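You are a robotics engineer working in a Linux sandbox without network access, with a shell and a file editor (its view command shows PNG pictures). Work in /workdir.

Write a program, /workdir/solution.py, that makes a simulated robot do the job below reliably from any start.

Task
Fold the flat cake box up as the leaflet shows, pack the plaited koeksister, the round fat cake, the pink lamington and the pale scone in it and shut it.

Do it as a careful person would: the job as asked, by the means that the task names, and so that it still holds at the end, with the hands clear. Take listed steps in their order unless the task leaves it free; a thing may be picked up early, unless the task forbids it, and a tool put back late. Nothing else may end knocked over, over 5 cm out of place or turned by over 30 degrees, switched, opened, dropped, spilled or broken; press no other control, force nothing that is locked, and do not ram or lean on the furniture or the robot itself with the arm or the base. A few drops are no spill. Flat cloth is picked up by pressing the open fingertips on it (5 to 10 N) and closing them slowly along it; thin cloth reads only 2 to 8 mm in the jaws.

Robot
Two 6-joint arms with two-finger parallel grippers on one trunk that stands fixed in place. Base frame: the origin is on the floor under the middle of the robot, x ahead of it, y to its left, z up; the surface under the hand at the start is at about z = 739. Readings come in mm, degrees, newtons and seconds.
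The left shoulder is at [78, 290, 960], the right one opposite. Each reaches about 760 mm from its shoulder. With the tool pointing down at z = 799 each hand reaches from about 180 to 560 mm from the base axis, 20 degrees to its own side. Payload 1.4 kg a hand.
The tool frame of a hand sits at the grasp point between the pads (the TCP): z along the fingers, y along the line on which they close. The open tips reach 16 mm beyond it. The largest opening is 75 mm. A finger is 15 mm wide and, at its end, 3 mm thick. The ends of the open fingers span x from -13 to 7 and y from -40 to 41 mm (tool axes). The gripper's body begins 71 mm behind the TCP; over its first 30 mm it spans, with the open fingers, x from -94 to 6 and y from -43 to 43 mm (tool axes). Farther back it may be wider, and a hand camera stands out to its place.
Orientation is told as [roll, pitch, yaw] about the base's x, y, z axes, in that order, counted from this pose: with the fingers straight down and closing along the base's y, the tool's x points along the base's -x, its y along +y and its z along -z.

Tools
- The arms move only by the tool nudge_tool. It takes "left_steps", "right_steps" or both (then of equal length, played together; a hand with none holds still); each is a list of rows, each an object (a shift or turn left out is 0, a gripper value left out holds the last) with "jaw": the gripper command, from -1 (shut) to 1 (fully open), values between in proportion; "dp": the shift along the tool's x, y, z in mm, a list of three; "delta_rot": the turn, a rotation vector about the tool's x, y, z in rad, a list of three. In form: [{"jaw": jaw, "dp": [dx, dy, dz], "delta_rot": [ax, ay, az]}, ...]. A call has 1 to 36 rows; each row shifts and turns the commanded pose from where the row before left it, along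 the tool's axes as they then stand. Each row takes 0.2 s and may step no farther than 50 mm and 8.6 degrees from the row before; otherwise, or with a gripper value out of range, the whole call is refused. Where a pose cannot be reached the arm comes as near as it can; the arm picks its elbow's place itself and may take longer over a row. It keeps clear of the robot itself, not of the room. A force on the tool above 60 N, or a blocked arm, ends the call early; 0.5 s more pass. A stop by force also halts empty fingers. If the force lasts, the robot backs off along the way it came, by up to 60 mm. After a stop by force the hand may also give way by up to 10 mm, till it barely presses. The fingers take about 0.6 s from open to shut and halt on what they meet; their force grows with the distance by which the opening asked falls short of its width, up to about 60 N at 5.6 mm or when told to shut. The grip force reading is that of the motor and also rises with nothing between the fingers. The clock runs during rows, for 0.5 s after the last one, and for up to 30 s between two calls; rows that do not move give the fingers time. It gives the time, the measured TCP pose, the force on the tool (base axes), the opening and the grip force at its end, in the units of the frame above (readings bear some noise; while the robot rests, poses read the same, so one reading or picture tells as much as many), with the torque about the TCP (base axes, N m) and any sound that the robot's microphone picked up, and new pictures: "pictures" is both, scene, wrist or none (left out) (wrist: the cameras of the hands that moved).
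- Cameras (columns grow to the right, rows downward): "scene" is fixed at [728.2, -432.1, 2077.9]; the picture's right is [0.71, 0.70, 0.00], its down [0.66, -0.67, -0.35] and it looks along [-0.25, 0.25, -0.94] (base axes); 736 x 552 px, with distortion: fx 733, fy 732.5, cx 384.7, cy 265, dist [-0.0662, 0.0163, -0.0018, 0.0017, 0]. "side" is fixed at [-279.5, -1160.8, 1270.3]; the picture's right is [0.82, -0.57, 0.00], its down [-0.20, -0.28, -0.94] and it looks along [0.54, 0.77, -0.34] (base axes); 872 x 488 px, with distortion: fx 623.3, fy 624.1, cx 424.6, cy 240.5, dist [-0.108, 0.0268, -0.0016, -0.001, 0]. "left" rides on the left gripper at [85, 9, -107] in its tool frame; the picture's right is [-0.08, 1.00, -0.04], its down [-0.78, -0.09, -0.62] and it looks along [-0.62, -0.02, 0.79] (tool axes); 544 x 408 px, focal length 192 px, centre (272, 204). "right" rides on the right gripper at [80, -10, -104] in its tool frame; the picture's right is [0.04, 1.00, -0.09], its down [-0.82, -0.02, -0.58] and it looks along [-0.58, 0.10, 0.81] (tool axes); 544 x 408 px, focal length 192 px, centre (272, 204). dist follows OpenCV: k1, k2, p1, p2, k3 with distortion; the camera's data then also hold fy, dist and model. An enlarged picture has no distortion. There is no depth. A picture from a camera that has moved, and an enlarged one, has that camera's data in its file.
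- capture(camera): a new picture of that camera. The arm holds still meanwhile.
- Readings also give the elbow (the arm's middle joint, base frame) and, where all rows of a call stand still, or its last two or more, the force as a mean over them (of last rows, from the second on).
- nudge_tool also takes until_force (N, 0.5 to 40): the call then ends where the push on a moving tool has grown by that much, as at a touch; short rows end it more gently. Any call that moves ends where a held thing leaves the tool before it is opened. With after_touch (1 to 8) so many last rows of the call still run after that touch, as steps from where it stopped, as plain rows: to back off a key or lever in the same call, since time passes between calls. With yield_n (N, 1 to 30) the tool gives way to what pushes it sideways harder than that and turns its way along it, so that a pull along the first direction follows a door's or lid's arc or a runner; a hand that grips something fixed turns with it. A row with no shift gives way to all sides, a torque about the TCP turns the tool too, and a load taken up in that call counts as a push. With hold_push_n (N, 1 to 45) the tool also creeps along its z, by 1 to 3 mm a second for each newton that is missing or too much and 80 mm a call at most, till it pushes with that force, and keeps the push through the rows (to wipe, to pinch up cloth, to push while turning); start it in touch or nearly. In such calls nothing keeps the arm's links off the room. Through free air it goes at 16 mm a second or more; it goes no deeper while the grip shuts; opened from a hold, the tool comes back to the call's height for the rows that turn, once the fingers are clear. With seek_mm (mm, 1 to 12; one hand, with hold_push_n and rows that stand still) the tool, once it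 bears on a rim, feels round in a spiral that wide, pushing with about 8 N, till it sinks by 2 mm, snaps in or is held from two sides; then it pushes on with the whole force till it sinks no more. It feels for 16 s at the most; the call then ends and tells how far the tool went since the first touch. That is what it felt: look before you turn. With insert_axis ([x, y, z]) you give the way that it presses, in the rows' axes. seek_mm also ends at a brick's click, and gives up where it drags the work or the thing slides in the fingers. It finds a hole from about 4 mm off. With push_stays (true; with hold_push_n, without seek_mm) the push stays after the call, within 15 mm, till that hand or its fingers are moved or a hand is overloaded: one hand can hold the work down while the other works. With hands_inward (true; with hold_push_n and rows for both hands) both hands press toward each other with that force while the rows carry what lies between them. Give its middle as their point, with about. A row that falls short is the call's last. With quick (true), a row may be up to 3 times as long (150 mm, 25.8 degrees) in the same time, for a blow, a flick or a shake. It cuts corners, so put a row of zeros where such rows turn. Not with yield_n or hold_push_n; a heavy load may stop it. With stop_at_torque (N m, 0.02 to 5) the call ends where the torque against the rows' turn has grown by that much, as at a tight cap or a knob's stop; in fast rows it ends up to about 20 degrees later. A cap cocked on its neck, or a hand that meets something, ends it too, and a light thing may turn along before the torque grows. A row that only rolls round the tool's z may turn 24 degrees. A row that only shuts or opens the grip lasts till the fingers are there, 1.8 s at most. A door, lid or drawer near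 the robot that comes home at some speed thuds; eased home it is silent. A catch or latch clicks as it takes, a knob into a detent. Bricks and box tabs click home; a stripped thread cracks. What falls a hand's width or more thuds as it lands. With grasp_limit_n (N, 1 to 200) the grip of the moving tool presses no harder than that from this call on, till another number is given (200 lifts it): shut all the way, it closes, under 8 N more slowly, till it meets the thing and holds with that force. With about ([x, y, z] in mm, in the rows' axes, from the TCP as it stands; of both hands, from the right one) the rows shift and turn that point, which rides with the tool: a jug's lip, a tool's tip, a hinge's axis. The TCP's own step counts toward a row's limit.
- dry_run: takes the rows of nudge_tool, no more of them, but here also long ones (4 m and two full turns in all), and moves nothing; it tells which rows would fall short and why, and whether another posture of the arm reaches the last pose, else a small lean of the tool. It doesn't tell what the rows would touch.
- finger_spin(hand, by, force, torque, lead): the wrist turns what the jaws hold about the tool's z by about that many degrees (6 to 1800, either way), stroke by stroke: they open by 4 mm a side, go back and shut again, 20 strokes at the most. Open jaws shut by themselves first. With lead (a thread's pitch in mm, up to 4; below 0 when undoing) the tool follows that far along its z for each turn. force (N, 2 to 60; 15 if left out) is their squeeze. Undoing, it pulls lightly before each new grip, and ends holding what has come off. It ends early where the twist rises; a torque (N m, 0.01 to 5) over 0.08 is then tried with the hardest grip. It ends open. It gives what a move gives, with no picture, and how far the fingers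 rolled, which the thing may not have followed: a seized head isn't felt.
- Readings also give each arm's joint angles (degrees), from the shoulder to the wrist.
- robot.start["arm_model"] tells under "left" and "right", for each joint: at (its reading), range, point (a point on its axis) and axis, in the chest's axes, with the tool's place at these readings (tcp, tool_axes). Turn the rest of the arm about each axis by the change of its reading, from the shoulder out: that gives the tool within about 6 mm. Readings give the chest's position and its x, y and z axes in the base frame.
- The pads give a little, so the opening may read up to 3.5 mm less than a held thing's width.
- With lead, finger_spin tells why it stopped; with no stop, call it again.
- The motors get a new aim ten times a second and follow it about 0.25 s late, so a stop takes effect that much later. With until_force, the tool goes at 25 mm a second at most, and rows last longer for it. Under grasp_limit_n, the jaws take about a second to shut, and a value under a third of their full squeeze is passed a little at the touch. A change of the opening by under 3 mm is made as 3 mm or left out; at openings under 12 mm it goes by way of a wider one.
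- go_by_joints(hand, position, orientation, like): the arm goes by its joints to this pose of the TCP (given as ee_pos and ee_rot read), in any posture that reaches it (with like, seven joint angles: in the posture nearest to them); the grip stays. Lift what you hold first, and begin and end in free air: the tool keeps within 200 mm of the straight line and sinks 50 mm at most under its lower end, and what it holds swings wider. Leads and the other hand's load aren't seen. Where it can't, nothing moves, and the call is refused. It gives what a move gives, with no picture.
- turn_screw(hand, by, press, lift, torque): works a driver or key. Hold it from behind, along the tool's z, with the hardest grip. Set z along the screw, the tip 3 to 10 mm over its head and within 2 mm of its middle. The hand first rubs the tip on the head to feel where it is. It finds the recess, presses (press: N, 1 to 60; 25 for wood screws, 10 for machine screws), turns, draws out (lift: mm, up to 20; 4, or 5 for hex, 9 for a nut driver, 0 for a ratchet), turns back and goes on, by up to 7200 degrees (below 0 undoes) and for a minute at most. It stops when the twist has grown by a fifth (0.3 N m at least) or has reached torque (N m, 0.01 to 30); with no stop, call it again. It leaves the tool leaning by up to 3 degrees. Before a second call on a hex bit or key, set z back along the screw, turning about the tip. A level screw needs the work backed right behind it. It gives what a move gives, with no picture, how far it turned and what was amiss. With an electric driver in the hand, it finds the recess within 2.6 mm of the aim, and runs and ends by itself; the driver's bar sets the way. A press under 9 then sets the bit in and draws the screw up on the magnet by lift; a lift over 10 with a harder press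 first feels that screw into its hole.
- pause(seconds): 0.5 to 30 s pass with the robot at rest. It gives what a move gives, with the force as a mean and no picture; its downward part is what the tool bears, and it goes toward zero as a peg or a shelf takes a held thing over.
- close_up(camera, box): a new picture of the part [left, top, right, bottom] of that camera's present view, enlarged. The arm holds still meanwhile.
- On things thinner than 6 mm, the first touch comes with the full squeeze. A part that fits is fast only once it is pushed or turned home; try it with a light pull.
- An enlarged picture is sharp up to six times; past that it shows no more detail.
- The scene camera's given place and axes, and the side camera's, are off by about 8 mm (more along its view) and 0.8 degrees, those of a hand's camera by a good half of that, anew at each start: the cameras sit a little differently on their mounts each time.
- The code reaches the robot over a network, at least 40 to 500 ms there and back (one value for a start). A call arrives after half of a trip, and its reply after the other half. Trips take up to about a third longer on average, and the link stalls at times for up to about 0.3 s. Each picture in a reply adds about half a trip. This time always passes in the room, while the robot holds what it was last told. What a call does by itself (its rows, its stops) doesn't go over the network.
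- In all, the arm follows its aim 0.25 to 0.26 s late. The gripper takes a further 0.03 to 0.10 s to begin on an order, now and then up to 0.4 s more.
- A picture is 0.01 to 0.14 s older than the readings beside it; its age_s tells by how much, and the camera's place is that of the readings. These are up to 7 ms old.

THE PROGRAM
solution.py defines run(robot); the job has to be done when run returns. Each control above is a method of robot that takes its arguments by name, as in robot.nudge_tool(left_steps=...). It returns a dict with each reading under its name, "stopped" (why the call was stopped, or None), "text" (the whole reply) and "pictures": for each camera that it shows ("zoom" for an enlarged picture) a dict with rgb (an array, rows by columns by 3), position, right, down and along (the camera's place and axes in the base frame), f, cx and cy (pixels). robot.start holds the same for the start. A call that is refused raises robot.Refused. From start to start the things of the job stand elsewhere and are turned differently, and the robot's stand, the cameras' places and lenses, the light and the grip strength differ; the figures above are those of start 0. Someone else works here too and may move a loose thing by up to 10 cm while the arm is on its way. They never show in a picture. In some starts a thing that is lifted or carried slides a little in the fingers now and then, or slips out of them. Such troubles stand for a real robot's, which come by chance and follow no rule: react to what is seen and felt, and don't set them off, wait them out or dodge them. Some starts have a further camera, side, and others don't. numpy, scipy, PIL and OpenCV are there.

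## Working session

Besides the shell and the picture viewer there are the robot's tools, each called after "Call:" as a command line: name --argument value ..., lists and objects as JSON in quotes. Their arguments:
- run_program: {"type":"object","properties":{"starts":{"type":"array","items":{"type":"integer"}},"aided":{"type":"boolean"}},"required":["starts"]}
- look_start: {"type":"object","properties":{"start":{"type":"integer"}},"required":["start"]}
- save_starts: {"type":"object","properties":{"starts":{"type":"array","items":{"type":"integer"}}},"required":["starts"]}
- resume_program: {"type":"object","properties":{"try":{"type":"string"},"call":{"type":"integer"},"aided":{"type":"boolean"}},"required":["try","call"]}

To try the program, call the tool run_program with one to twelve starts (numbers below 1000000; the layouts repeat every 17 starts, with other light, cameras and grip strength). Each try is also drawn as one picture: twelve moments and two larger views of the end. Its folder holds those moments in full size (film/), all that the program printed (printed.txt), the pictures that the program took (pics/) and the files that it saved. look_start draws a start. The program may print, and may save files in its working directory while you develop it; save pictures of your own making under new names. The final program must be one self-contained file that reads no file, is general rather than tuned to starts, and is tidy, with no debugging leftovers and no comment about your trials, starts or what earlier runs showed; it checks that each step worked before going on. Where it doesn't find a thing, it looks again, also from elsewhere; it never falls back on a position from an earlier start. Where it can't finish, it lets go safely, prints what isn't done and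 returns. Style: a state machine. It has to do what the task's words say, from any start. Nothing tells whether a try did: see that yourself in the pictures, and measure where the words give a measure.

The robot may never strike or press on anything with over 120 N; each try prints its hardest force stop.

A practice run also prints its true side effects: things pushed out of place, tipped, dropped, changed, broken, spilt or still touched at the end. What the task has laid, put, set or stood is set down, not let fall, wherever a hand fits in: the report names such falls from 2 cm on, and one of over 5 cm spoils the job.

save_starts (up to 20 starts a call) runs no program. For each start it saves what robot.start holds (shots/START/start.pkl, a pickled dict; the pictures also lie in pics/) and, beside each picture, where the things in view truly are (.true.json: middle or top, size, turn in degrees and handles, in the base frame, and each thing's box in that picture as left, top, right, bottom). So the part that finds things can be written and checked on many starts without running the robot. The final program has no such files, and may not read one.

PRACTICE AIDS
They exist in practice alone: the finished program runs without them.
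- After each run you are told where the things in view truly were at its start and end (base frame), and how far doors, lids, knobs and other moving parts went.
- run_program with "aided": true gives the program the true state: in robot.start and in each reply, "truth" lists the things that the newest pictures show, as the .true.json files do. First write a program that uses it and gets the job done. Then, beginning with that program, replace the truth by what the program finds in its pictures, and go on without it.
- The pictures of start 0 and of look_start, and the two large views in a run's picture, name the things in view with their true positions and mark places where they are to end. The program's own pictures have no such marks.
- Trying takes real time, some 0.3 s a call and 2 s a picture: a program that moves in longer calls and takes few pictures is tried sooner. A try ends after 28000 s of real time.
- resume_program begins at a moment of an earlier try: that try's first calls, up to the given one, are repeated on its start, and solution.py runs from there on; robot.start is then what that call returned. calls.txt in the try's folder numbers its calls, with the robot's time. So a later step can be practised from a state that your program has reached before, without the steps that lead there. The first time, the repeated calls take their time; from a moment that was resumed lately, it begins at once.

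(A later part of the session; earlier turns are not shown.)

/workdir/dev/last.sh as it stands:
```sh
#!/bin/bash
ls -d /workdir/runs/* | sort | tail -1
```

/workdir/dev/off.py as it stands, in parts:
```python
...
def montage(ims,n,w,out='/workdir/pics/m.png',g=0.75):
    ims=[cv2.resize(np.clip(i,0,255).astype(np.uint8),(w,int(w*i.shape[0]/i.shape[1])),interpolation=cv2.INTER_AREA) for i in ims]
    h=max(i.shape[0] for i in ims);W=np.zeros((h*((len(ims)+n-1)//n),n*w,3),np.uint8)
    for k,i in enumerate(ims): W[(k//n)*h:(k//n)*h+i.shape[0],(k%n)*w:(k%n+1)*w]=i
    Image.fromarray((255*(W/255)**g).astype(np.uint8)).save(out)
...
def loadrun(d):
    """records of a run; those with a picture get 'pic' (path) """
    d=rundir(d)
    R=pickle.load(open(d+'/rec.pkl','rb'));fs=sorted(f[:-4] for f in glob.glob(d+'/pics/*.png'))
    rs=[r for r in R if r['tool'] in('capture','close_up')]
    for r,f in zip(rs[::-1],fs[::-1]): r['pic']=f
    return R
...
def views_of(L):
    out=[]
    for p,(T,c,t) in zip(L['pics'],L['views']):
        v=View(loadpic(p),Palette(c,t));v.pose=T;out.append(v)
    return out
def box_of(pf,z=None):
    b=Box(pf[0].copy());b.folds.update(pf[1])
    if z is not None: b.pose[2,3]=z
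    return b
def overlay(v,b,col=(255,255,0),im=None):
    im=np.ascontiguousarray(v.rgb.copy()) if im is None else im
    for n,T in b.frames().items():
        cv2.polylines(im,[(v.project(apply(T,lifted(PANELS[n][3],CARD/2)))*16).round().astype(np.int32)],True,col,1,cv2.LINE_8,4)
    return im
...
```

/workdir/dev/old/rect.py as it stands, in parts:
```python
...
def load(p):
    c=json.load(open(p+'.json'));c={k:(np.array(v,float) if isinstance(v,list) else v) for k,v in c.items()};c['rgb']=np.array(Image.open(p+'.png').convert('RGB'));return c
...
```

```bash
cd /workdir && cat dev/dbg.py; cat dev/ls.sh dev/lg.sh; grep -c "" runs/061_start*/log.txt; grep -h REFUSED runs/061_start*/log.txt | cut -c1-200 | sort | uniq -c
```

```text
import pickle as _pk, io as _io, base64 as _b64, zlib as _zl, time as _tm
np.set_printoptions(suppress=True, linewidth=200, precision=1)
_LOG=[];_REC=[];_TRUTH={};_MARKS={};_N=[0];_CAMS={};_STATE=None
def log(*a):
    t=' '.join(f'{x:.1f}' if isinstance(x,float) else str(x) for x in a)
    if t.startswith('  ') and _LOG: _LOG[-1]+=t[1:]
    else: _LOG.append(t)
def flush():
    open('log.txt','w').write('\n'.join(_LOG)+'\n');_pk.dump(_REC,open('rec.pkl','wb'));_pk.dump(_MARKS,open('marks.pkl','wb'))
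_SHORT={'front wall':'front','wall top':'top','inner wall':'inner','back wall':'back','lid':'lid','lid flap':'flap','right side':'near side','left side':'far side','right front ear':'near front ear','left front ear':'far front ear','right back ear':'near back ear','left back ear':'far back ear','right lid wing':'near wing','left lid wing':'far wing'}
_AB={'near side':'nS','far side':'fS','near front ear':'nFE','far front ear':'fFE','near back ear':'nBE','far back ear':'fBE','front':'F','top':'T','inner':'I','back':'B','lid':'L','near wing':'nW','far wing':'fW','flap':'Fl'}
_call0=Rig.call
def true_box():
    b=_TRUTH['flat cake box'];return pose(turn(Z,b['yaw']-180),np.array(b['centre'])-[0,0,1.5])
def true_folds():
    f={v:_TRUTH['flat cake box '+k]['now'] for k,v in _SHORT.items() if 'flat cake box '+k in _TRUTH}
    if 'lid' in f and _TRUTH['flat cake box lid'].get('n',0)>_TRUTH.get('flat cake box back wall',{}).get('n',-1):
        p=apply(inv(true_box()),_TRUTH['flat cake box lid']['centre']);a=f['lid']
        f['back']=round(np.degrees(np.arctan2(p[2]-1.5,-81.5-p[1])-np.arctan2(76*sind(a),51.2+76*cosd(a))),1)
    return f
_SHOWN={}
def _call(self,tool,**kw):
    r=_call0(self,tool,**kw);_N[0]+=1
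    tr={t['name']:dict(t,n=_N[0]) for t in (r.get('truth') or [])};_TRUTH.update(tr)
    _REC.append(dict(n=_N[0],t=r.get('t'),tool=tool,kw={k:v for k,v in kw.items() if 'steps' not in k},truth=dict(_TRUTH),fresh=list(tr),text=r['text'],arms={s:dict(q=a.q,aim=a.aim,lead=a.lead,pose=a.pose,mount=a.mount,force=a.force,width=a.width,errors=a.errors) for s,a in self.arms.items()}))
    if tool not in('capture','close_up'):
        s=f"#{_N[0]} t{r['t']:.0f}"
        B=getattr(globals().get('job'),'W',np.eye(4))@true_box() if 'flat cake box' in _TRUTH else job.box.pose if getattr(globals().get('job'),'box',None) else np.eye(4)
        for h,a in self.arms.items():
            if h+'_steps' not in kw and a.grip>2 and a.width>3: s+=f" ({h[0]} w{a.width:.0f} g{a.grip:.0f})"
            if h+'_steps' in kw or kw.get('hand')==h: s+=f" {h[0]}{apply(inv(B)@a.pose,TIP).round().astype(int)} F{(a.force@B[:3,:3]).round().astype(int)} w{a.width:.0f}"+(f" g{a.grip:.0f}" if a.grip>1 else '')
        if 'flat cake box' in tr:
            b=tr['flat cake box'];u=f" |{b['centre'][0]:.0f},{b['centre'][1]:.0f} y{wrap(b['yaw']-180):.0f}"+(f" TILT{b['tilt']}" if b.get('tilt') else '')
            if _SHOWN.get('box')!=u: s+=u;_SHOWN['box']=u
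        for k,v in true_folds().items():
            if abs(v-_SHOWN.get(k,0))>0.9: s+=f" {_AB[k]}{v:.0f}";_SHOWN[k]=v
        if r['stopped']: s+=' STOP:'+str(r['stopped'])[:60]
        for l in r['text'].split('\n'):
            if 'sound' in l or 'heard' in l or 'short' in l: s+=' !'+l[:80]
        log(' '.join(s.split()).replace('[ ','['))
    return r
Rig.call=_call
def mark(label):
    class P(_pk.Pickler):
        def persistent_id(s,o):
            if o is job.rig.robot: return ('robot',)
            if o is job.rig.reply: return ('reply',)
            if isinstance(o,type) and o.__module__==__name__: return ('class',o.__name__)
            if isinstance(o,np.ndarray) and o.ndim==3 and o.size>100000: return ('zeros',o.shape)
    f=_io.BytesIO();P(f).dump((job,_TRUTH,_CAMS,_N[0]));_MARKS[label]=(_N[0],_b64.b64encode(_zl.compress(f.getvalue())).decode());log('==',label,_N[0],'cpu',_tm.process_time());flush()
def restore(robot):
    global job
    class U(_pk.Unpickler):
        def persistent_load(s,p): return robot if p[0]=='robot' else robot.start if p[0]=='reply' else globals()[p[1]] if p[0]=='class' else np.zeros(p[1],np.float32)
    job,t,c,_N[0]=U(_io.BytesIO(_zl.decompress(_b64.b64decode(_STATE)))).load();_TRUTH.update(t);_CAMS.update(c)
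    for a in job.rig.arms.values():
        if 'left_ee_pos' in robot.start: a.note(robot.start)
def snap(cam='side',at=(0,0,30),size=420):
    v=_CAMS[cam];p=apply(true_box() if _TRUTH else job.box.pose,at);c=v.project(p);h=size/2*v.focal[0]/np.linalg.norm(p-v.pose[:3,3]);S=np.array(v.rgb.shape[1::-1]);d=h*S/S[0]
    c=np.clip(c,d,S-d);return job.rig.look(cam,np.r_[c-d,c+d])
def run(robot):
    import traceback
    try:
        if _STATE: restore(robot)
        else: _CAMS.update({k:View(v) for k,v in robot.start['pictures'].items()})
        _TRUTH.update({t['name']:t for t in (robot.start.get('truth') or [])})
        main(robot)
    except Exception: log(traceback.format_exc());print(traceback.format_exc()[-300:])
    finally:
        try: mark('end')
        finally: flush()
#!/bin/bash
# short log: fold changes only; ls.sh run [from-mark]
/workdir/dev/lg.sh $1 | awk -v m="$2" 'm==""||$2==m{f=1} f' | awk '/^#/{for(i=2;i<=NF;i++) if($i~/^(nS|fS|[nf][FB]E|F|T|I|nW|fW|Fl|B|L)-?[0-9]+$/||$i~/TILT/||$i~/STOP/||$i~/click/) printf "%s ",$i; else if($i~/^\|/) p=$i" "$(i+1); next} /^stance/{printf "[%s] ",($3~/^[a-z]/?$4:$3); next} /^see/{if(NF>3||substr($2,2)<0.4) printf "<%s> ",substr($0,5); next} /^pin/{next} /^==/{print p,$1,$2,$3;p="";next} {print}'
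#!/bin/bash
cd /workdir; d=$(dev/last.sh); [ -n "$1" ] && d=$(ls -d runs/${1/:/_start}*|head -1); sed -E 's/ t[0-9]+ / /; s/ strain ([0-9]+)\.[0-9]/ s\1/; s/ lag ([0-9]+)\.[0-9]/ l\1/' $d/log.txt | cut -c1-140
runs/061_start1/log.txt:433
runs/061_start12/log.txt:694
runs/061_start2/log.txt:444
runs/061_start3/log.txt:791
runs/061_start5/log.txt:219
runs/061_start9/log.txt:618
```

```bash
cd /workdir && for n in 5 1; do echo "=== $n"; dev/ls.sh 061:$n; done
```

```text
=== 5
tray 7.7 leaf 8.5
W [-0.1 -3.8  0.9] -0.6
|360,-262 y-6 == look_over 4
fit right [0.4 0.9 0.2 1.3 0.8 1.2 1.4 2.3 1.  1.8 0.8 0.5] 3
blank [ 359.8 -265.7  741.4] -6.6
 == learn_right 33
fit left [1.5 0.8 1.5 1.  1.  0.3 0.5 1.2 1.5 1.5] 2
blank [ 359.9 -265.7  741.4] -6.6
 == learn_left 58
[14.0] fS19 |357,-262 y-6 == fold_sides1 68
[14.0] fS67 fS64 fS32 |350,-261 y-6 == fold_sides2 78
[14.0] fS101 fS130 fS73 |353,-262 y-6 == fold_sides3 88
place [ 395.9 -299.6  741.4] 2.0
[14.0] fS84 fS73 |393,-295 y2 == fold_sides4 97
[14.0] fS101 fS134 fS147 fFE-27 fBE-27 fS161 fFE-77 fBE-77 fS93 fFE-39 fBE-39 |394,-295 y2 == fold_sides5 108
[8.4] |387,-294 y3 == fold_sides6 118
[4.2] |379,-293 y3 == fold_sides7 128
[-1.6] |372,-293 y4 == fold_sides8 138
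place [ 395.9 -299.6  741.4] 2.0
[14.0] fS90 |394,-296 y2 == fold_sides9 147
[14.0] fS116 fS138 fS160 fFE-73 fBE-72 fS163 fFE-79 fBE-79 fS97 fFE-45 fBE-45 |396,-296 y2 == fold_sides10 158
[10.4] |389,-296 y3 == fold_sides11 168
[6.0] |380,-295 y3 == fold_sides12 178
[-0.1] |373,-295 y4 == fold_sides13 188
place [ 395.9 -299.6  741.4] 2.0
[14.0] fS90 |394,-296 y2 == fold_sides14 197
[8.4] |387,-294 y3 == fold_sides15 207
[4.0] |380,-294 y3 == fold_sides16 217
[14.0] fS113 fS140 fS160 fFE-76 fBE-75 fS163 fFE-79 fBE-79 fS98 fFE-45 fBE-45 |380,-294 y3 == fold_sides17 228
[-0.8] nS1 |372,-293 y3 == fold_sides18 238
 == end 238
=== 1
tray 7.5 leaf 8.1
W [-22.7  14.8  -7.5] -0.5
|426,-342 y8 == look_over 4
fit right [0.7 0.7 1.5 1.6 1.3 0.7 0.4 2.3 2.7 0.9] 2
blank [ 403.3 -327.3  740. ] 7.5
 == learn_right 29
fit left [1.6 1.7 4.7 1.8 1.  2.6 0.7] 1
fit left [1.4 1.7 1.4 2.4 2.1 1. ] 1
blank [ 403.3 -327.3  740. ] 7.5
 == learn_left1 46
fit left [1.  1.8 1.  1.7 1.8 0.8 1.3 2.3 0.4] 2
blank [ 403.3 -327.3  740. ] 7.5
 == learn_left 55
[14.0] nS20 |426,-342 y8 == fold_sides1 65
[14.0] nS67 nS66 nS33 |431,-341 y8 == fold_sides2 75
[12.8] nS41 nS67 nS87 nS135 nS76 nBE-1 |428,-342 y8 == fold_sides3 87
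place [ 380.8 -219.1  740. ] 0.0
[12.5] nS84 nS77 |402,-237 y0 == fold_sides4 96
[14.0] nS96 nS128 nS149 nFE-28 nBE-28 nS156 nFE-54 nBE-55 nS91 nFE-25 nBE-25 |403,-237 y0 == fold_sides5 107
[14.0] fS52 fS22 |396,-238 y0 == fold_sides6 117
[14.0] fS69 nS90 fS67 fS34 |383,-240 y1 == fold_sides7 127
[14.0] nS111 nS138 nS154 nFE-52 nBE-52 nS161 nFE-78 nBE-78 nS96 nFE-43 nBE-43 |383,-240 y0 == fold_sides8 138
[14.0] fS37 fS62 fS86 fS135 fFE-2 fBE-2 fS77 |381,-239 y0 == fold_sides9 150
[14.0] fS99 fS132 fS149 fFE-28 fBE-28 fS156 fFE-53 fBE-53 fS91 fFE-27 fBE-27 |379,-240 y0 == fold_sides10 161
place [ 380.8 -219.1  740. ] 0.0
[14.0] nS90 |399,-235 y0 == fold_sides11 170
 == fold_sides 170
fS90 fBE-15 fBE36 fBE97 fBE157 F-1 fBE93 TILT7 T-2 I-2 L2 fBE92 T1 I1 L0 |341,-113 y-12 == fold_ears1 191
place [ 380.8 -219.1  740. ] 0.0
[14.0] F0 |400,-231 y0 == fold_ears2 200
T-0 nS89 nBE-15 F-1 nBE36 nBE96 TILT1 F-3 T1 nBE157 F-2 nBE93 TILT6 T-2 I-2 TILT7 T1 I1 nBE92 |361,-123 y-9 == fold_ears3 220
place [ 380.8 -219.1  740. ] 0.0
[14.0] F1 |399,-232 y0 == fold_ears4 229
nFE-42 F-0 nFE-15 nFE36 nFE97 F-2 nS88 nFE158 F-0 nFE94 |399,-233 y0 == fold_ears5 246
fS89 fFE-5 fFE43 fFE100 F-2 fFE154 F0 fFE93 fFE91 TILT6 T-2 I-2 TILT7 I1 nFE93 |358,-123 y-10 == fold_ears6 267
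 == fold_ears 267
place [ 380.8 -219.1  740. ] 0.0
[14.0] T1 |399,-233 y0 == fold_front1 276
[3.0] T15 I36 nS92 T9 nFE88 fBE92 T1 I15 |396,-240 y-1 == fold_front2 286
[2.9] T7 I60 nFE83 fFE90 I57 nFE79 T1 I28 |394,-249 y-1 == fold_front3 296
[14.0] T8 I51 T1 I130 I80 I75 |405,-247 y-1 == fold_front4 307
[10.3] T2 T5 I83 F45 T6 I87 nS87 nFE84 F20 T4 I75 |405,-249 y-1 == fold_front5 317
[11.8] F66 nFE88 nBE91 F65 F26 |405,-252 y-1 == fold_front6 327
[11.4] F30 F88 T2 I52 nFE89 F48 I67 |405,-248 y-1 == fold_front7 337
place [ 370.2 -114.1  740. ] -2.0
[2.9] |390,-132 y-3 == fold_front8 346
[10.2] TILT1 F49 F59 F71 F84 TILT1 F90 TILT1 B1 nFE91 I73 B-0 fFE91 T5 I89 T8 I109 T10 I128 T23 I130 nFE90 T24 TILT1 T51 I125 nS88 fFE90 TILT1 T55 I123 T56 ridge 24.0 [44.  77.9 52.7] [-7.5 -6.2 -2.4]
T42 fS90 T43 I121 T52 I113 F89 T79 I90 T67 I100 F90 T70 I110 T82 I98 STOP:stopped click, click I99 T84 I96 T83 |379,-134 y-3 == fold_front9 400
 == fold_front 400
[14.0] fW20 |378,-133 y-4 == fold_wings1 410
[14.0] fW87 fW48 |378,-133 y-4 == fold_wings2 420
[14.0] fW60 fW84 fW90 fW159 fW91 |379,-134 y-4 == fold_wings3 432
TROUBLE the right hand can't get at the near wing
 == fold_wings4 432
TROUBLE the right hand can't get at the near wing
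 == fold_wings5 437
TROUBLE the right hand can't get at the near wing
 == fold_wings6 442
 == end 442
```

```bash
cd /workdir && dev/ls.sh 061:12 fold_wings; dev/lg.sh 061:12 | tail -22
```

```text
 == fold_wings 441
[12.5] Fl56 Fl28 |422,-138 y0 == raise_back1 451
[12.5] Fl100 Fl102 Fl56 |423,-140 y0 == raise_back2 461
[3.5] Fl67 Fl110 Fl66 B13 L10 Fl50 B40 L12 B69 L11 L10 B40 L2 Fl55 B29 L-0 |423,-138 y0 == raise_back3 481
 == raise_back 481
tray 9.2  k [645 119] 8.8  r [801 295] 8.6  r [702 175] 7.4  l [721 278] 5.5
plan round cake 0 0 0.0
plan round cake 2 5 44.2
STOP:stopped  == pack1 504
tray 9.2  k [645 119] 8.8  r [801 295] 8.6  l [726 272] 5.5  r [ 469 -164] 5.3
plan round cake 0 0 0.0
plan lamington 2 7 44.1
STOP:stopped TROUBLE the lamington isn't in the fingers
 == pack2 519
tray 9.2  k [645 119] 8.9  r [801 295] 8.8  l [598  29] 8.4  r [ 469 -164] 5.3
plan round cake 0 0 0.0
plan lamington 12 7 47.2
STOP:stopped STOP:stopped  == pack3 554
tray 9.2  k [645 119] 8.9  r [801 295] 8.8  l [ 481 -103] 7.3  r [ 468 -163] 5.3
plan round cake 0 0 0.0
plan koeksister 4 7 46.6
 == pack4 574
tray 9.2  r [801 295] 8.8  l [ 483 -103] 7.1  k [ 406 -100] 7.0  r [ 469 -164] 5.2
plan round cake 0 0 0.0
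plan round cake 0 0 0.0
tray 32.7 [626.3 236.3 759.7] [ 3.2  3.8 -8.7]
 == pack5 582
tray 9.2  r [738 305] 9.0  l [ 481 -103] 7.3  k [ 406 -100] 7.0  r [ 469 -163] 5.2
plan round cake 0 0 0.0
plan round cake 0 0 0.0
tray 35.6 [552.6 231.9 759.1] [  0.   0. -10.]
 == pack6 590
tray 9.3  r [663 319] 9.2  l [ 483 -103] 7.3  k [ 406 -100] 7.0  r [ 466 -158] 5.1
plan round cake 10 4 52.4
STOP:stopped STOP:stopped  == pack7 618
tray 9.4  l [ 482 -103] 7.3  r [ 398 -161] 6.9  k [ 407 -100] 6.9  r [ 467 -158] 5.2
 == pack 621
tray 31.9 [498.1 274.3 759.7] [ 3.2  3.8 -8.7]
tray 9.4  l [ 483 -103] 7.1  k [ 406 -100] 6.6  r [ 397 -161] 6.6  r [ 468 -163] 5.2
 == put_tray_back1 629
 == put_tray_back 629
[14.0] [14.0] B33 B50 L2 B66 L6 B78 L7 nBE92 B90 fBE90 L15 L28 L36 L44 L52 L59 L64 L62 <q0.52 4s ERR:fW=92(98)> [14.0] Fl69 B88 L65 Fl76 L68 Fl78 B87 L74 Fl81 Fl96 L76 Fl97 L78 Fl96 nBE89 L82 Fl92 L86 Fl91 L90 Fl89 B88 L94 Fl86 <q0.58 6s ERR:Fl=97(86)> |417,-127 y1 == shut 678
TROUBLE the flap or a wing is outside the box
 == check_lid1 678
<q0.58 3s ERR:Fl=97(86)> TROUBLE the flap or a wing is outside the box
 == check_lid2 683
<q0.58 3s ERR:Fl=97(86)> TROUBLE the flap or a wing is outside the box
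 == check_lid3 688
 == end 688
#669 r[7 -51 52] F[-4 0 2] w75 L86 Fl91 s12 l4
#670 r[7 -51 48] F[3 -1 1] w75 L90 Fl89 s13 l4
#671 r[7 -51 46] F[-1 -1 2] w75 |417,-127 y1 B88 L94 Fl86 s11 l2
#672 t1512
#673 r[5 -66 87] F[-1 0 -2] w75
#674 r[-130 -69 205] F[1 -4 -2] w75
#675 l[-168 276 202] F[1 3 -2] w75
see q0.58 6s ERR:Fl=97(86)
== shut 678 cpu 231.8
TROUBLE the flap or a wing is outside the box
== check_lid1 678 cpu 231.8
#679 l[-168 277 202] F[0 0 0] w75
#680 r[-130 -69 205] F[1 -1 0] w75
see q0.58 3s ERR:Fl=97(86)
TROUBLE the flap or a wing is outside the box
== check_lid2 683 cpu 235.6
#684 l[-168 277 202] F[0 0 0] w75
#685 r[-130 -69 204] F[0 -1 0] w75
see q0.58 3s ERR:Fl=97(86)
TROUBLE the flap or a wing is outside the box
== check_lid3 688 cpu 239.4
== end 688 cpu 239.4
```

```bash
cd /workdir && cat dev/off.py && cat dev/k4_track.py
```

```text
import glob,json,pickle,time,sys,os
for _f in sorted(glob.glob('/workdir/dev/k[0-9]*_*.py')): exec(compile(open(_f).read(),_f,'exec'))
from PIL import Image
np.set_printoptions(suppress=True,linewidth=170,precision=2)
def loadpic(p):
    c=json.load(open(p+'.json'));c['rgb']=np.array(Image.open(p+'.png').convert('RGB'));return c
def truth(s):
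    T={}
    for f in glob.glob(f'/workdir/shots/{s}/pics/*.true.json'):
        for t in json.load(open(f))['things']: T[t['name']]=t
    return T
def start(s): return pickle.load(open(f'/workdir/shots/{s}/start.pkl','rb'))
def montage(ims,n,w,out='/workdir/pics/m.png',g=0.75):
    ims=[cv2.resize(np.clip(i,0,255).astype(np.uint8),(w,int(w*i.shape[0]/i.shape[1])),interpolation=cv2.INTER_AREA) for i in ims]
    h=max(i.shape[0] for i in ims);W=np.zeros((h*((len(ims)+n-1)//n),n*w,3),np.uint8)
    for k,i in enumerate(ims): W[(k//n)*h:(k//n)*h+i.shape[0],(k%n)*w:(k%n+1)*w]=i
    Image.fromarray((255*(W/255)**g).astype(np.uint8)).save(out)
def rundir(d):
    d=str(d).replace(':','_start');return sorted(glob.glob(f'/workdir/runs/{d}*'))[0]
def loadrun(d):
    """records of a run; those with a picture get 'pic' (path) """
    d=rundir(d)
    R=pickle.load(open(d+'/rec.pkl','rb'));fs=sorted(f[:-4] for f in glob.glob(d+'/pics/*.png'))
    rs=[r for r in R if r['tool'] in('capture','close_up')]
    for r,f in zip(rs[::-1],fs[::-1]): r['pic']=f
    return R
def tbox(b): return pose(turn(Z,b['yaw']-180),np.array(b['centre'])-[0,0,1.5])
def loadstate(run,label):
    """job at a mark of a run (classes from the current library)"""
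    import io,base64,zlib
    d=rundir(run);n,s=pickle.load(open(d+'/marks.pkl','rb'))[label]
    class J: pass
    class U(pickle.Unpickler):
        def persistent_load(s,p): return None if p[0] in('robot','reply') else globals().get(p[1],J) if p[0]=='class' else np.zeros(p[1],np.float32)
    return U(io.BytesIO(zlib.decompress(base64.b64decode(s)))).load()[0]
def log(*a): pass
def why(room,arm,step,without=()):
    aim,m=arm.joints(step);o=room.rig.other(arm);nb=o.balls(o.q,o.width);b=arm.balls(aim,step.opening or 0);body=b[2*len(FINGER_BALLS):]
    bl=room.blocks(without)
    return f"q{aim.round().astype(int)} m{m:.0f} plat{arm.body_gap(b):.0f} oth{ball_gap(b,nb):.0f} blk{block_gap(body,bl):.0f} tab{(body[:,2]-body[:,3]).min()-room.box.pose[2,3]:.0f}"
def looks(): return pickle.load(open('/workdir/dev/looks.pkl','rb'))
def views_of(L):
    out=[]
    for p,(T,c,t) in zip(L['pics'],L['views']):
        v=View(loadpic(p),Palette(c,t));v.pose=T;out.append(v)
    return out
def box_of(pf,z=None):
    b=Box(pf[0].copy());b.folds.update(pf[1])
    if z is not None: b.pose[2,3]=z
    return b
def overlay(v,b,col=(255,255,0),im=None):
    im=np.ascontiguousarray(v.rgb.copy()) if im is None else im
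    for n,T in b.frames().items():
        cv2.polylines(im,[(v.project(apply(T,lifted(PANELS[n][3],CARD/2)))*16).round().astype(np.int32)],True,col,1,cv2.LINE_8,4)
    return im
AB={'near side':'nS','far side':'fS','near front ear':'nFE','far front ear':'fFE','near back ear':'nBE','far back ear':'fBE','front':'F','top':'T','inner':'I','back':'B','lid':'L','near wing':'nW','far wing':'fW','flap':'Fl'}
def fstr(f): return ' '.join(f'{AB[k]}{f[k]:.0f}' for k in AB if abs(f.get(k,0))>.9)


# ---------------------------------------------------------------- following the box as it is folded

NAMES = list(PANELS)
TRIED_FOLDS = {**{name: np.arange(-80 if "ear" in name else 0, 112, 3.5) for name in NAMES[1:]}, "front": np.arange(0, 94, 3),
               "top": np.arange(0, 91, 30), "inner": np.arange(0, 128, 3.5), "back": np.arange(0, 93, 2), "lid": np.arange(0, 98, 1.5)}
DIRECTIONS = 16


def blank_map():
    """The number of the panel at each square millimetre of the flat blank, or -1; the origin is at (400, 400)."""
    numbers = np.full((800, 800), -1, np.int32)
    for k, panel in enumerate(PANELS.values()):
        low, high = panel[3].min(0).astype(int) - 1, panel[3].max(0).astype(int) + 1
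        cells = np.mgrid[low[0]:high[0], low[1]:high[1]].reshape(2, -1)
        numbers[tuple(cells[:, within(panel[3], cells.T + 0.5)] + 400)] = k
    return numbers


BLANK_MAP = blank_map()


def panel_at(points):
    cells = np.clip(points + 400, 0, 799).astype(int)
    return BLANK_MAP[cells[..., 0], cells[..., 1]]


def blank_edges():
    """Points on both faces along the cut edges, and on the outer face along the creases: panels, places, normals, parents."""
    rows = []
    for k, (parent, _, _, outline) in enumerate(PANELS.values()):
        for count, (point, normal) in enumerate(zip(*outline_samples(outline, 4.5))):
            beyond = panel_at(point + normal)
            if beyond < 0 or (NAMES[beyond] == parent and count % 2 == 0):
                rows.append((k, (*point, count % 2 * CARD), (*normal, 0), beyond))
    return map(np.array, zip(*rows))


EDGE_PANELS, EDGE_POINTS, EDGE_NORMALS, EDGE_PARENTS = blank_edges()
EDGE_CREASES = EDGE_PARENTS >= 0
OUTLINES = np.array([lifted(np.pad(panel[3], ((0, 12 - len(panel[3])), (0, 0)), "edge"), CARD / 2) for panel in PANELS.values()])


class Shape:
    """The box's edges in the room."""

    def __init__(self, where, folds):
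        self.frames = where @ np.array(list(panel_poses(folds).values()))
        self.outlines = OUTLINES @ self.frames[:, :3, :3].transpose(0, 2, 1) + self.frames[:, None, :3, 3]
        self.turns = self.frames[EDGE_PANELS, :3, :3]
        self.points = self.turned(EDGE_POINTS) + self.frames[EDGE_PANELS, :3, 3]
        self.flanks = np.where(EDGE_CREASES[:, None], -self.frames[EDGE_PARENTS, :3, 2], self.turned(EDGE_NORMALS))
        self.faces = self.turns[..., 2] * np.sign(EDGE_POINTS[:, 2:] - CARD / 2)
        self.tangents = self.turned(EDGE_NORMALS[:, (1, 0, 2)] * (-1, 1, 0))
        self.sharp = ~EDGE_CREASES | (np.array([folds[name] for name in NAMES])[EDGE_PANELS] > 25)

    def turned(self, vectors):
        return np.einsum("nij,nj->ni", self.turns, vectors)

    def seen_from(self, eye):
        """The numbers of the edge points that no panel hides from the eye."""
        rays = eye - self.points
        facing = np.flatnonzero(self.sharp & (((rays * self.flanks).sum(1) > 0) | ((rays * self.faces).sum(1) > 0)))
        local = (np.r_[[eye], self.points[facing]] - self.frames[:, None, :3, 3]) @ self.frames[:, :3, :3] - CARD / 2 * Z
        eyes, points = local[:, :1], local[:, 1:]
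        share = points[..., 2] / (points[..., 2] - eyes[..., 2] + 1e-9)
        met = panel_at(points[..., :2] + share[..., None] * (eyes - points)[..., :2])
        return facing[~((met == np.arange(len(NAMES))[:, None]) & (met != EDGE_PANELS[facing]) & (share > 0) & (share < 1)).any(0)]


class Edges:
    """How strong an edge of card a view shows at each pixel and in each direction; above 1 it stands out from the grain."""

    def __init__(self, view):
        self.view, self.camera = view, view.pose
        tint = chroma(cv2.GaussianBlur(view.rgb, (0, 0), 1.5))
        card, bare = view.palette.is_card(tint), view.palette.is_table(tint)
        self.plain = ndimage.maximum_filter(card | bare, 5)
        self.card = cv2.resize(card.astype(np.float32) - bare, None, fx=0.25, fy=0.25, interpolation=cv2.INTER_AREA)
        near_card = ndimage.maximum_filter(ndimage.minimum_filter(card, 3), 15)
        roots = cv2.GaussianBlur(np.sqrt(view.rgb + 4) @ np.float32([(0.4, 1), (0.4, -1), (0.2, 0)]), (0, 0), 0.8)
        slopes = [cv2.Sobel(roots, -1, *order) for order in ((1, 0), (0, 1))]
        offsets = np.stack(np.mgrid[-5:6, -5:6][::-1], -1)
        layers = []
        for normal in (heading(180 * k / DIRECTIONS)[:2].astype(np.float32) for k in range(DIRECTIONS)):
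            stroke = np.exp(-2 * (offsets @ normal) ** 2 - (offsets ** 2).sum(-1) / 24)
            across = cv2.filter2D(slopes[0] * normal[0] + slopes[1] * normal[1], -1, stroke / stroke.sum())
            layers.append(cv2.magnitude(*cv2.split(across)))
        self.strength = np.array(layers) * near_card / np.float32(3.5 * np.median(layers[0]) + 0.2)
        self.nearby = np.array([cv2.GaussianBlur(cv2.dilate(layer ** 2 / (1 + layer ** 2), np.ones((3, 3))), (0, 0), 1.0)
                                for layer in self.strength])

    def expected(self, shape):
        """The edge points that should show: their numbers, pixels, normals in the picture, directions and lengths."""
        seen = shape.seen_from(self.camera[:3, 3])
        pixels, ahead = self.view.project(shape.points[seen] + np.multiply.outer((0, 1), shape.tangents[seen]), self.camera)
        shown = self.view.shows(pixels, 4)
        normals = (ahead - pixels)[shown, ::-1] * (-1, 1)
        lengths = np.linalg.norm(normals, axis=1) + 1e-9
        directions = np.round(np.arctan2(normals[:, 1], normals[:, 0]) / np.pi * DIRECTIONS).astype(int) % DIRECTIONS
        return seen[shown], pixels[shown], normals / lengths[:, None], directions, np.minimum(lengths, 1)

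    def cells(self, pixels):
        columns, rows = np.moveaxis(np.clip(pixels.round().astype(int), 0, np.array(self.plain.shape[::-1]) - 1), -1, 0)
        return rows, columns

    def support(self, shape):
        """For each panel, how much the picture speaks for its place, and how much of its edge should show."""
        seen, pixels, _, directions, lengths = self.expected(shape)
        cells = self.cells(pixels)
        lengths = lengths * self.plain[cells]
        votes = self.nearby[(directions, *cells)] - np.where(EDGE_CREASES[seen], 0.3, 0.45)
        return np.array([np.bincount(EDGE_PANELS[seen], weights, len(NAMES)) for weights in (votes * lengths, lengths)])

    def cover(self, shape):
        """How many square millimetres more of card than of table show within the box's outline."""
        inside = np.zeros(self.card.shape, np.uint8)
        for outline in np.clip(self.view.project(shape.outlines, self.camera) - 1, -4000, 4000).astype(np.int32):
            cv2.fillConvexPoly(inside, outline, 1, shift=2)
        depth = np.linalg.norm(shape.points.mean(0) - self.camera[:3, 3])
        return np.vdot(self.card, inside) * (4 * depth / self.view.focal[0]) ** 2

    def aim(self, shape, reach, toll):
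        """The turn of the camera, by some pixels at a toll for each, that lays the expected edges best on those that show."""
        _, pixels, _, directions, lengths = self.expected(shape)
        shifts = np.mgrid[-reach:reach + 1:2, -reach:reach + 1:2].reshape(2, -1).T
        scores = self.nearby[(directions, *self.cells(pixels + shifts[:, None]))] @ lengths - toll * np.linalg.norm(shifts, axis=1)
        right, down = np.degrees(shifts[np.argmax(scores)] / self.view.focal)
        return scores.max(), np.array([0, 0, 0, down, -right, 0])

    def matches(self, shape, reach):
        """The edge points that show within some pixels of their places: their numbers, where they show, and normals."""
        seen, pixels, normals, directions, lengths = self.expected(shape)
        offsets = np.arange(-reach - 0.5, reach + 0.6, 0.5)
        lines = pixels[:, None] + offsets[:, None] * normals[:, None]
        strength = ndimage.map_coordinates(self.strength, np.broadcast_arrays(directions[:, None], lines[..., 1], lines[..., 0]), order=1)
        peaks = strength[:, 1:-1] * (strength[:, 1:-1] > np.maximum(strength[:, :-2], strength[:, 2:]))
        best = np.argmax(np.minimum(peaks, 3) / (1 + 2 * (offsets[1:-1] / reach) ** 2), 1)
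        good = np.flatnonzero((peaks[np.arange(len(best)), best] > 0.9) & (lengths > 0.2))
        return seen[good], lines[good, best[good] + 1], normals[good]


class Tracker:
    """Fits the box's pose and folds to the scene camera's view, which comes first, and to those of the hands."""

    CAMERA_PLAY = np.array([1.5, 1.5, 1.5, 0.3, 0.3, 0.3])

    def __init__(self, box, folds, pictures):
        self.pose, self.folds, self.thought = box.pose, dict(folds), dict(folds)
        self.fast = box.fast()
        self.pictures, self.slack = pictures, np.zeros((len(pictures), 6))
        self.place_cameras()

    def merits(self, folds):
        """How much speaks for these folds in all, against those that were thought, and for each panel by itself."""
        shape = Shape(self.pose, folds)
        votes = sum(picture.support(shape)[0] for picture in self.pictures)
        changes = np.abs([folds[name] - self.thought[name] for name in NAMES])
        return (votes.sum() + sum(picture.cover(shape) for picture in self.pictures) / 600
                - (5 * np.minimum(changes / 15, 1) + 0.02 * changes).sum()), *votes

    def locate(self):
        """Find the box roughly by its outline against the table."""
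        view, middle = self.pictures[0].view, self.pose[:3, 3]
        plan = Plan(view, middle[2], middle - 520, middle + 520)
        outlines = [apply(inv(self.pose), cast(outline, view.pose[:3, 3], middle[2]))[:, :2] for outline in Shape(self.pose, self.folds).outlines]
        self.pose = plan.match(view.palette.is_card(plan.tint), view.palette.is_table(plan.tint), outlines,
                               bearing(self.pose[:, 0]) + np.arange(-72, 73, 6), (20, 16))[0]

    def align(self):
        """Lay the box's edges on those in the scene camera's view, and then aim the hands' cameras at them."""
        trials = [self.pose @ slid((0, 0, angle)) for angle in range(-8, 9)]
        (_, slack), where = max(((self.pictures[0].aim(Shape(T, self.folds), 50, 0.1), T) for T in trials), key=lambda trial: trial[0][0])
        camera = self.pictures[0].camera
        middle = apply(camera @ small_pose(-slack) @ inv(camera), where[None, :3, 3])
        self.pose = pose(where[:3, :3], cast(middle, camera[:3, 3], where[2, 3])[0])
        self.refine(4, 1, 0)
        self.slack[1:] = [picture.aim(Shape(self.pose, self.folds), 18, 1)[1] for picture in self.pictures[1:]]
        self.place_cameras()
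        self.refine(4, len(self.pictures), 0)

    def refine(self, reach, count, fold_play):
        """One round of fitting to the edges found in the first so many pictures."""
        found = [picture.matches(Shape(self.pose, self.folds), reach) for picture in self.pictures[:count]]
        play = np.r_[8, 8, 3, [fold_play * (name not in self.fast) for name in NAMES[1:]], np.zeros(6), np.tile(self.CAMERA_PLAY, len(self.slack) - 1)]

        def changed(v):
            shift, bends, slack = np.split(v * play, [3, len(NAMES) + 2])
            return self.pose @ slid(shift), {name: self.folds[name] + bend for name, bend in zip(NAMES, (0, *bends))}, self.slack + slack.reshape(-1, 6)

        def misses(v):
            where, folds, slack = changed(v)
            points = Shape(where, folds).points
            return np.concatenate([((picture.view.project(points[seen], picture.view.pose @ small_pose(off)) - pixels) * normals).sum(1)
                                   for picture, off, (seen, pixels, normals) in zip(self.pictures, slack, found)])

        v = np.zeros(len(play))
        now = misses(v)
        slopes = np.array([misses(0.01 * row) - now if scale else 0 * now for row, scale in zip(np.eye(len(v)), play)]) / 0.01
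        drift = np.r_[0, 0, 0, [(self.folds[name] - self.thought[name]) / (fold_play or 1) for name in NAMES[1:]], (self.slack / self.CAMERA_PLAY).ravel()]
        for scale in np.linspace(reach, reach / 3, 6):
            weighted = 0.2 * slopes / (1 + ((now + v @ slopes) / scale) ** 2) ** 2
            v = -np.linalg.solve(weighted @ slopes.T + np.eye(len(v)), weighted @ now + drift)
        self.pose, self.folds, self.slack = changed(v)
        self.place_cameras()

    def place_cameras(self):
        for picture, off in zip(self.pictures, self.slack):
            picture.camera = picture.view.pose @ small_pose(off)

    def search(self, name, folds):
        """The folds with the best angles for a crease and for those beyond it, and their merit."""
        angles = np.r_[folds[name], TRIED_FOLDS[name]]
        merits = np.array([self.merits({**folds, name: angle}) for angle in angles])
        beyond = [other for other in NAMES if PANELS[other][0] == name and other not in self.fast]
        own, chosen = merits[:, 1 + NAMES.index(name)], [np.argmax(merits[:, 0])]
        for k in np.argsort(-own):
            if beyond and len(chosen) < 3 + (name == "top") and np.abs(angles[chosen] - angles[k]).min() > 4 * len(chosen) - 2:
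                chosen.append(k)
        results = []
        for k in chosen:
            result = {**folds, name: angles[k]}, merits[k, 0]
            for other in beyond:
                result = self.search(other, result[0])
            results.append(result)
        return max(results, key=lambda result: result[1])

    def fit(self):
        """Gives how well the pictures bear the result out."""
        self.locate()
        self.align()
        for _ in range(2):
            before = self.folds
            for name in NAMES:
                if PANELS[name][0] == "bottom" and name not in self.fast:
                    self.folds = self.search(name, self.folds)[0]
            news = {name: self.folds[name] for name in NAMES if abs(self.folds[name] - before[name]) > 4}
            self.thought.update(news)
            for reach in (4, 3, 3):
                self.refine(reach, len(self.pictures), 10)
            if not news:
                break
        votes, lengths = sum(picture.support(Shape(self.pose, self.folds)).sum(1) for picture in self.pictures)
        return votes / (lengths + 1)


def track(box, views):
    """Bring the box's pose and folds up to date; tells whether the views show it well enough."""
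    pictures, best = [Edges(view) for view in views], (-1, None)
    springy = ("back", "lid") if box.locked else ("front", "top", "inner")
    for folds in (box.folds, {**box.folds, **{name: 0.62 * box.folds[name] for name in springy}}):
        tracker = Tracker(box, folds, pictures)
        best = max(best, (tracker.fit(), tracker), key=lambda pair: pair[0])
        if best[0] > 0.41:
            break
    quality, tracker = best
    box.last=best#DBG
    box.pose = tracker.pose
    if quality > 0.3:
        box.folds.update(tracker.folds)
    return quality > 0.3
```

```bash
cd /workdir && python3 - <<'E'
import pickle,numpy as np
R=pickle.load(open('runs/061_start12/rec.pkl','rb'))
L=[r for r in R if 'look' in r]
for r in L[-5:]:
    print(r['n'],{k:round(v) for k,v in r['look']['got'][1].items() if k in('back','lid','flap','near wing','far wing')},{k:v for k,v in r['look']['true'][1].items() if k in('back','lid','flap','near wing','far wing')},r['look']['fresh'])
E
ls runs/061_start12 runs/061_start12/pics | tail -20
```

```text
618 {'back': 29, 'lid': 0, 'flap': 55, 'far wing': 100, 'near wing': 99} {'back': 28.8, 'lid': -0.2, 'flap': 54.9, 'near wing': 96.9, 'far wing': 98.1} ['near front ear', 'top', 'near side', 'near back ear', 'back', 'far back ear', 'near wing', 'lid', 'far wing', 'flap']
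650 {'back': 92, 'lid': 60, 'flap': 59, 'far wing': 92, 'near wing': 98} {'back': 90.5, 'lid': 61.6, 'flap': 54.9, 'near wing': 96.9, 'far wing': 98.0} ['top', 'near side', 'near back ear', 'back', 'far side', 'far back ear', 'near wing', 'lid', 'far wing', 'flap']
678 {'back': 88, 'lid': 93, 'flap': 97, 'far wing': 73, 'near wing': 92} {'back': 87.6, 'lid': 93.7, 'flap': 86.0, 'near wing': 96.4, 'far wing': 97.4} ['near front ear', 'top', 'near side', 'inner', 'near back ear', 'back', 'far back ear', 'near wing', 'lid', 'flap']
683 {'back': 88, 'lid': 93, 'flap': 97, 'far wing': 73, 'near wing': 92} {'back': 87.6, 'lid': 93.7, 'flap': 86.0, 'near wing': 96.4, 'far wing': 97.4} ['near front ear', 'top', 'near side', 'inner', 'near back ear', 'back', 'far back ear', 'near wing', 'lid', 'flap']
688 {'back': 88, 'lid': 93, 'flap': 97, 'far wing': 73, 'near wing': 92} {'back': 87.6, 'lid': 93.7, 'flap': 86.0, 'near wing': 96.4, 'far wing': 97.4} ['near front ear', 'top', 'near side', 'inner', 'near back ear', 'back', 'far back ear', 'near wing', 'lid', 'flap']
710_zoom.json
710_zoom.png
737_zoom.json
737_zoom.png
738_zoom.json
738_zoom.png
739_zoom.json
739_zoom.png
742_zoom.json
742_zoom.png
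743_zoom.json
743_zoom.png
744_zoom.json
744_zoom.png
747_zoom.json
747_zoom.png
748_zoom.json
748_zoom.png
749_zoom.json
749_zoom.png
```

```bash
cd /workdir && cat > dev/sv.py <<'E'
# show the three views of the look recorded at call n: sv.py RUN:START n [width]
exec(open('/workdir/dev/off.py').read())
R=loadrun(sys.argv[1]);ims=[]
W=int(sys.argv[2])
for n in map(int,sys.argv[3:]):
    i=[k for k,r in enumerate(R) if r['n']==n][0];L=R[i]['look'];L['pics']=[r['pic'] for r in R[i-len(L['views'])+1:i+1]]
    b=box_of(L['got'])
    for v in views_of(L): ims.append(overlay(v,b) if os.environ.get('OV') else v.rgb)
montage(ims,3,W)
E
python3 dev/sv.py 061:12 500 678
```

```text
(no output)
```

View /workdir/pics/m.png

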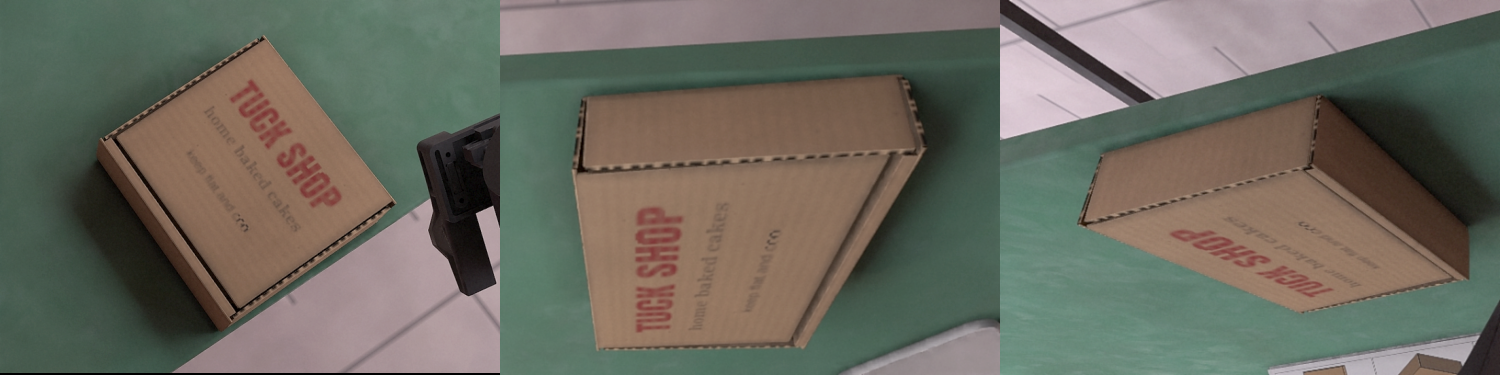

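```bash
cd /workdir && dev/lg.sh 061:5 | awk '/== learn_left 58/{f=1} /== fold_sides1 /{f=0} /== fold_sides5 /{f=1} /== fold_sides7 /{f=0} f'; python3 dev/sv.py 061:5 500 118
```

```text
== learn_left 58 cpu 6.7
stance far side 14.0 [86.5  0.   0. ] [-10.   0.   0.]
#59 r[107 0 22] F[-9 0 2] w75
#60 r[105 2 3] F[-5 0 22] w74
#61 r[105 3 3] F[1 0 21] w61 g15 |361,-262 y-6
#62 r[102 2 19] F[2 1 18] w38 |353,-262 y-6 fS19
#63 |353,-263 y-6
#64 r[121 1 39] F[-3 0 0] w75 |357,-262 y-6
#65 r[-152 15 192] F[3 2 4] w75
see q0.52 2s
== fold_sides5 108 cpu 28.6
stance near side 8.4 [-86.5   0.    0. ] [ 9.8 -0.   1.7]
#109 r[-110 4 20] F[1 2 3] w75
#110 r[-111 8 3] F[4 0 27] w74
#111 r[-107 8 3] F[1 0 26] w65 g7 |390,-295 y2
#112 r[-73 5 7] F[-5 0 18] w0 g3 |387,-296 y3
#113 t274
#114 r[-110 4 37] F[5 1 -1] w74 |387,-294 y3
#115 r[-178 70 190] F[0 -1 -2] w74
see q0.52 6s
== fold_sides6 118 cpu 35.4
stance near side 4.2 [-86.5 -25.    0. ] [ 9.8 -0.   1.7]
#119 r[-111 -19 20] F[-1 1 2] w74
#120 r[-110 -15 4] F[5 0 26] w74
#121 r[-104 -16 4] F[-3 -2 26] w64 g17 |383,-294 y3
#122 r[-75 -20 7] F[-7 1 18] w0 g31 |380,-295 y3
#123 t309
#124 r[-111 -22 37] F[2 0 0] w75 |379,-293 y3
#125 r[-171 70 191] F[0 0 -1] w75
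see q0.52 6s
```

View /workdir/pics/m.png

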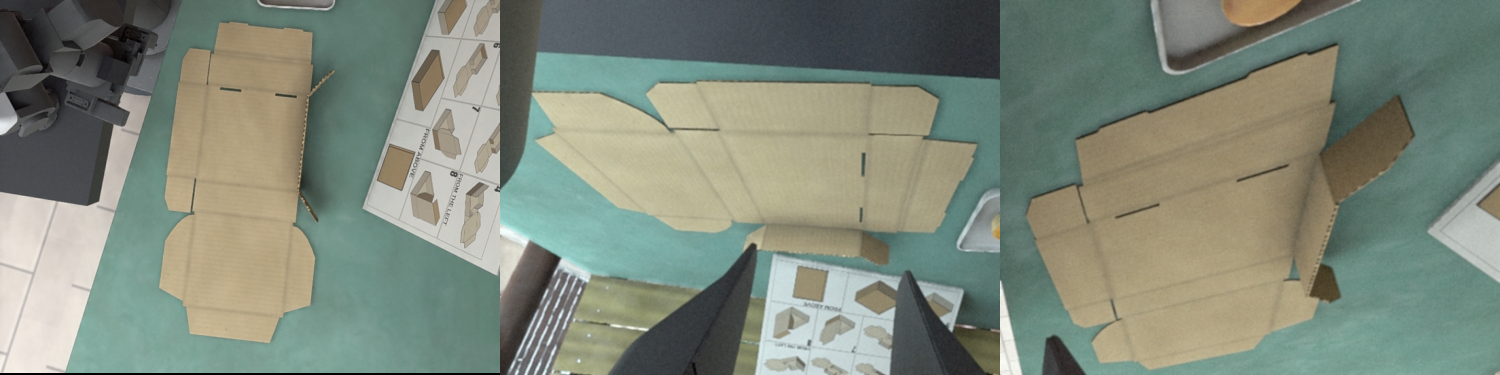

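```bash
cd /workdir && dev/lg.sh 061:1 | awk '/== fold_sides 170/{f=1} /== fold_ears1 /{f=0} /== fold_ears4 /{f=1} /== fold_ears5 /{f=0} f'; grep -c TILT runs/06[01]_start*/log.txt; for n in 2 3 9 12; do dev/lg.sh 061:$n | grep -A2 '^pin' | grep ' l\[' | awk 'NR%2==0' | head -4; done
```

```text
== fold_sides 170 cpu 67.5
pin 34.2
#171 l[62 233 54] F[-4 0 2] w6
#172 l[58 175 9] F[-9 4 18] w5
#173 r[103 -113 69] F[0 0 1] w50
#174 r[95 -116 33] F[-1 1 0] w50
#175 r[98 -116 35] F[2 0 -1] w2 g55 fS90 fBE-15
#176 r[63 -109 35] F[-3 0 0] w2 g55 fBE36
#177 r[47 -73 35] F[-10 2 3] w2 g55 fBE97
#178 r[72 -41 35] F[10 0 0] w2 g55 fBE157
#179 t420
#180 r[47 -75 34] F[4 1 1] w2 g55 F-1 fBE93
#181 r[47 -74 68] F[0 0 -1] w36
#182 l[58 176 19] F[3 -2 -3] w6 |401,-177 y0 TILT7 T-2 I-2 L2 fBE92
#183 r[-136 -19 159] F[2 1 2] w75
#184 l[-162 226 189] F[1 1 1] w75 |341,-113 y-12 T1 I1 L0
see q0.51 3s
#188 r[-113 -142 189] F[1 3 3] w75
see q0.51 3s
== fold_ears4 229 cpu 93.6
pin 34.2
#230 l[61 233 55] F[-1 0 1] w6
#231 l[56 175 9] F[2 -1 16] w5
#232 r[-117 104 68] F[0 -3 -3] w50
#233 r[-101 113 35] F[-2 -2 -1] w50 nFE-42
#234 r[-99 114 35] F[-1 -1 0] w2 g55 F-0 nFE-15
#235 r[-67 108 36] F[0 3 0] w2 g55 nFE36
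#236 r[-52 74 36] F[-2 1 2] w2 g55 nFE97
#237 r[-74 43 35] F[-1 2 3] w2 g55 F-2 nS88 nFE158
#238 t573
#239 r[-52 77 36] F[-4 -1 3] w2 g54 F-0 nFE94
#240 r[-52 75 70] F[0 -1 -2] w36
#241 l[58 235 51] F[7 -2 -3] w6 |399,-233 y0
#242 r[-110 -63 191] F[-1 1 1] w75
#243 l[-170 374 189] F[2 -1 0] w74
see q0.52 3s
runs/060_start1/log.txt:8
runs/060_start12/log.txt:7
runs/060_start2/log.txt:11
runs/060_start3/log.txt:8
runs/060_start5/log.txt:16
runs/060_start9/log.txt:8
runs/061_start1/log.txt:11
runs/061_start12/log.txt:5
runs/061_start2/log.txt:13
runs/061_start3/log.txt:20
runs/061_start5/log.txt:0
runs/061_start9/log.txt:14
#228 l[58 173 6] F[-7 2 15] w5
#245 l[56 172 5] F[-7 2 17] w5
#262 l[59 173 6] F[6 -1 15] w6 |430,-236 y-2
#279 l[59 172 6] F[1 1 15] w6
#194 l[62 172 7] F[4 -1 14] w5
#211 l[59 174 7] F[-7 2 18] w6
#228 l[59 171 6] F[-2 2 17] w4
#245 l[57 174 7] F[-1 1 16] w6
#178 l[54 171 10] F[3 -1 15] w5
#195 l[56 172 8] F[3 0 15] w4
#227 l[58 171 10] F[2 -1 15] w5 T-0
#244 l[57 172 10] F[5 0 16] w6
#171 l[57 171 8] F[-4 1 15] w5
#188 l[57 171 8] F[-1 1 16] w5
#205 l[55 173 8] F[-4 2 16] w5 |429,-233 y-2
#222 l[56 173 8] F[-7 3 18] w4 |429,-233 y-2
```

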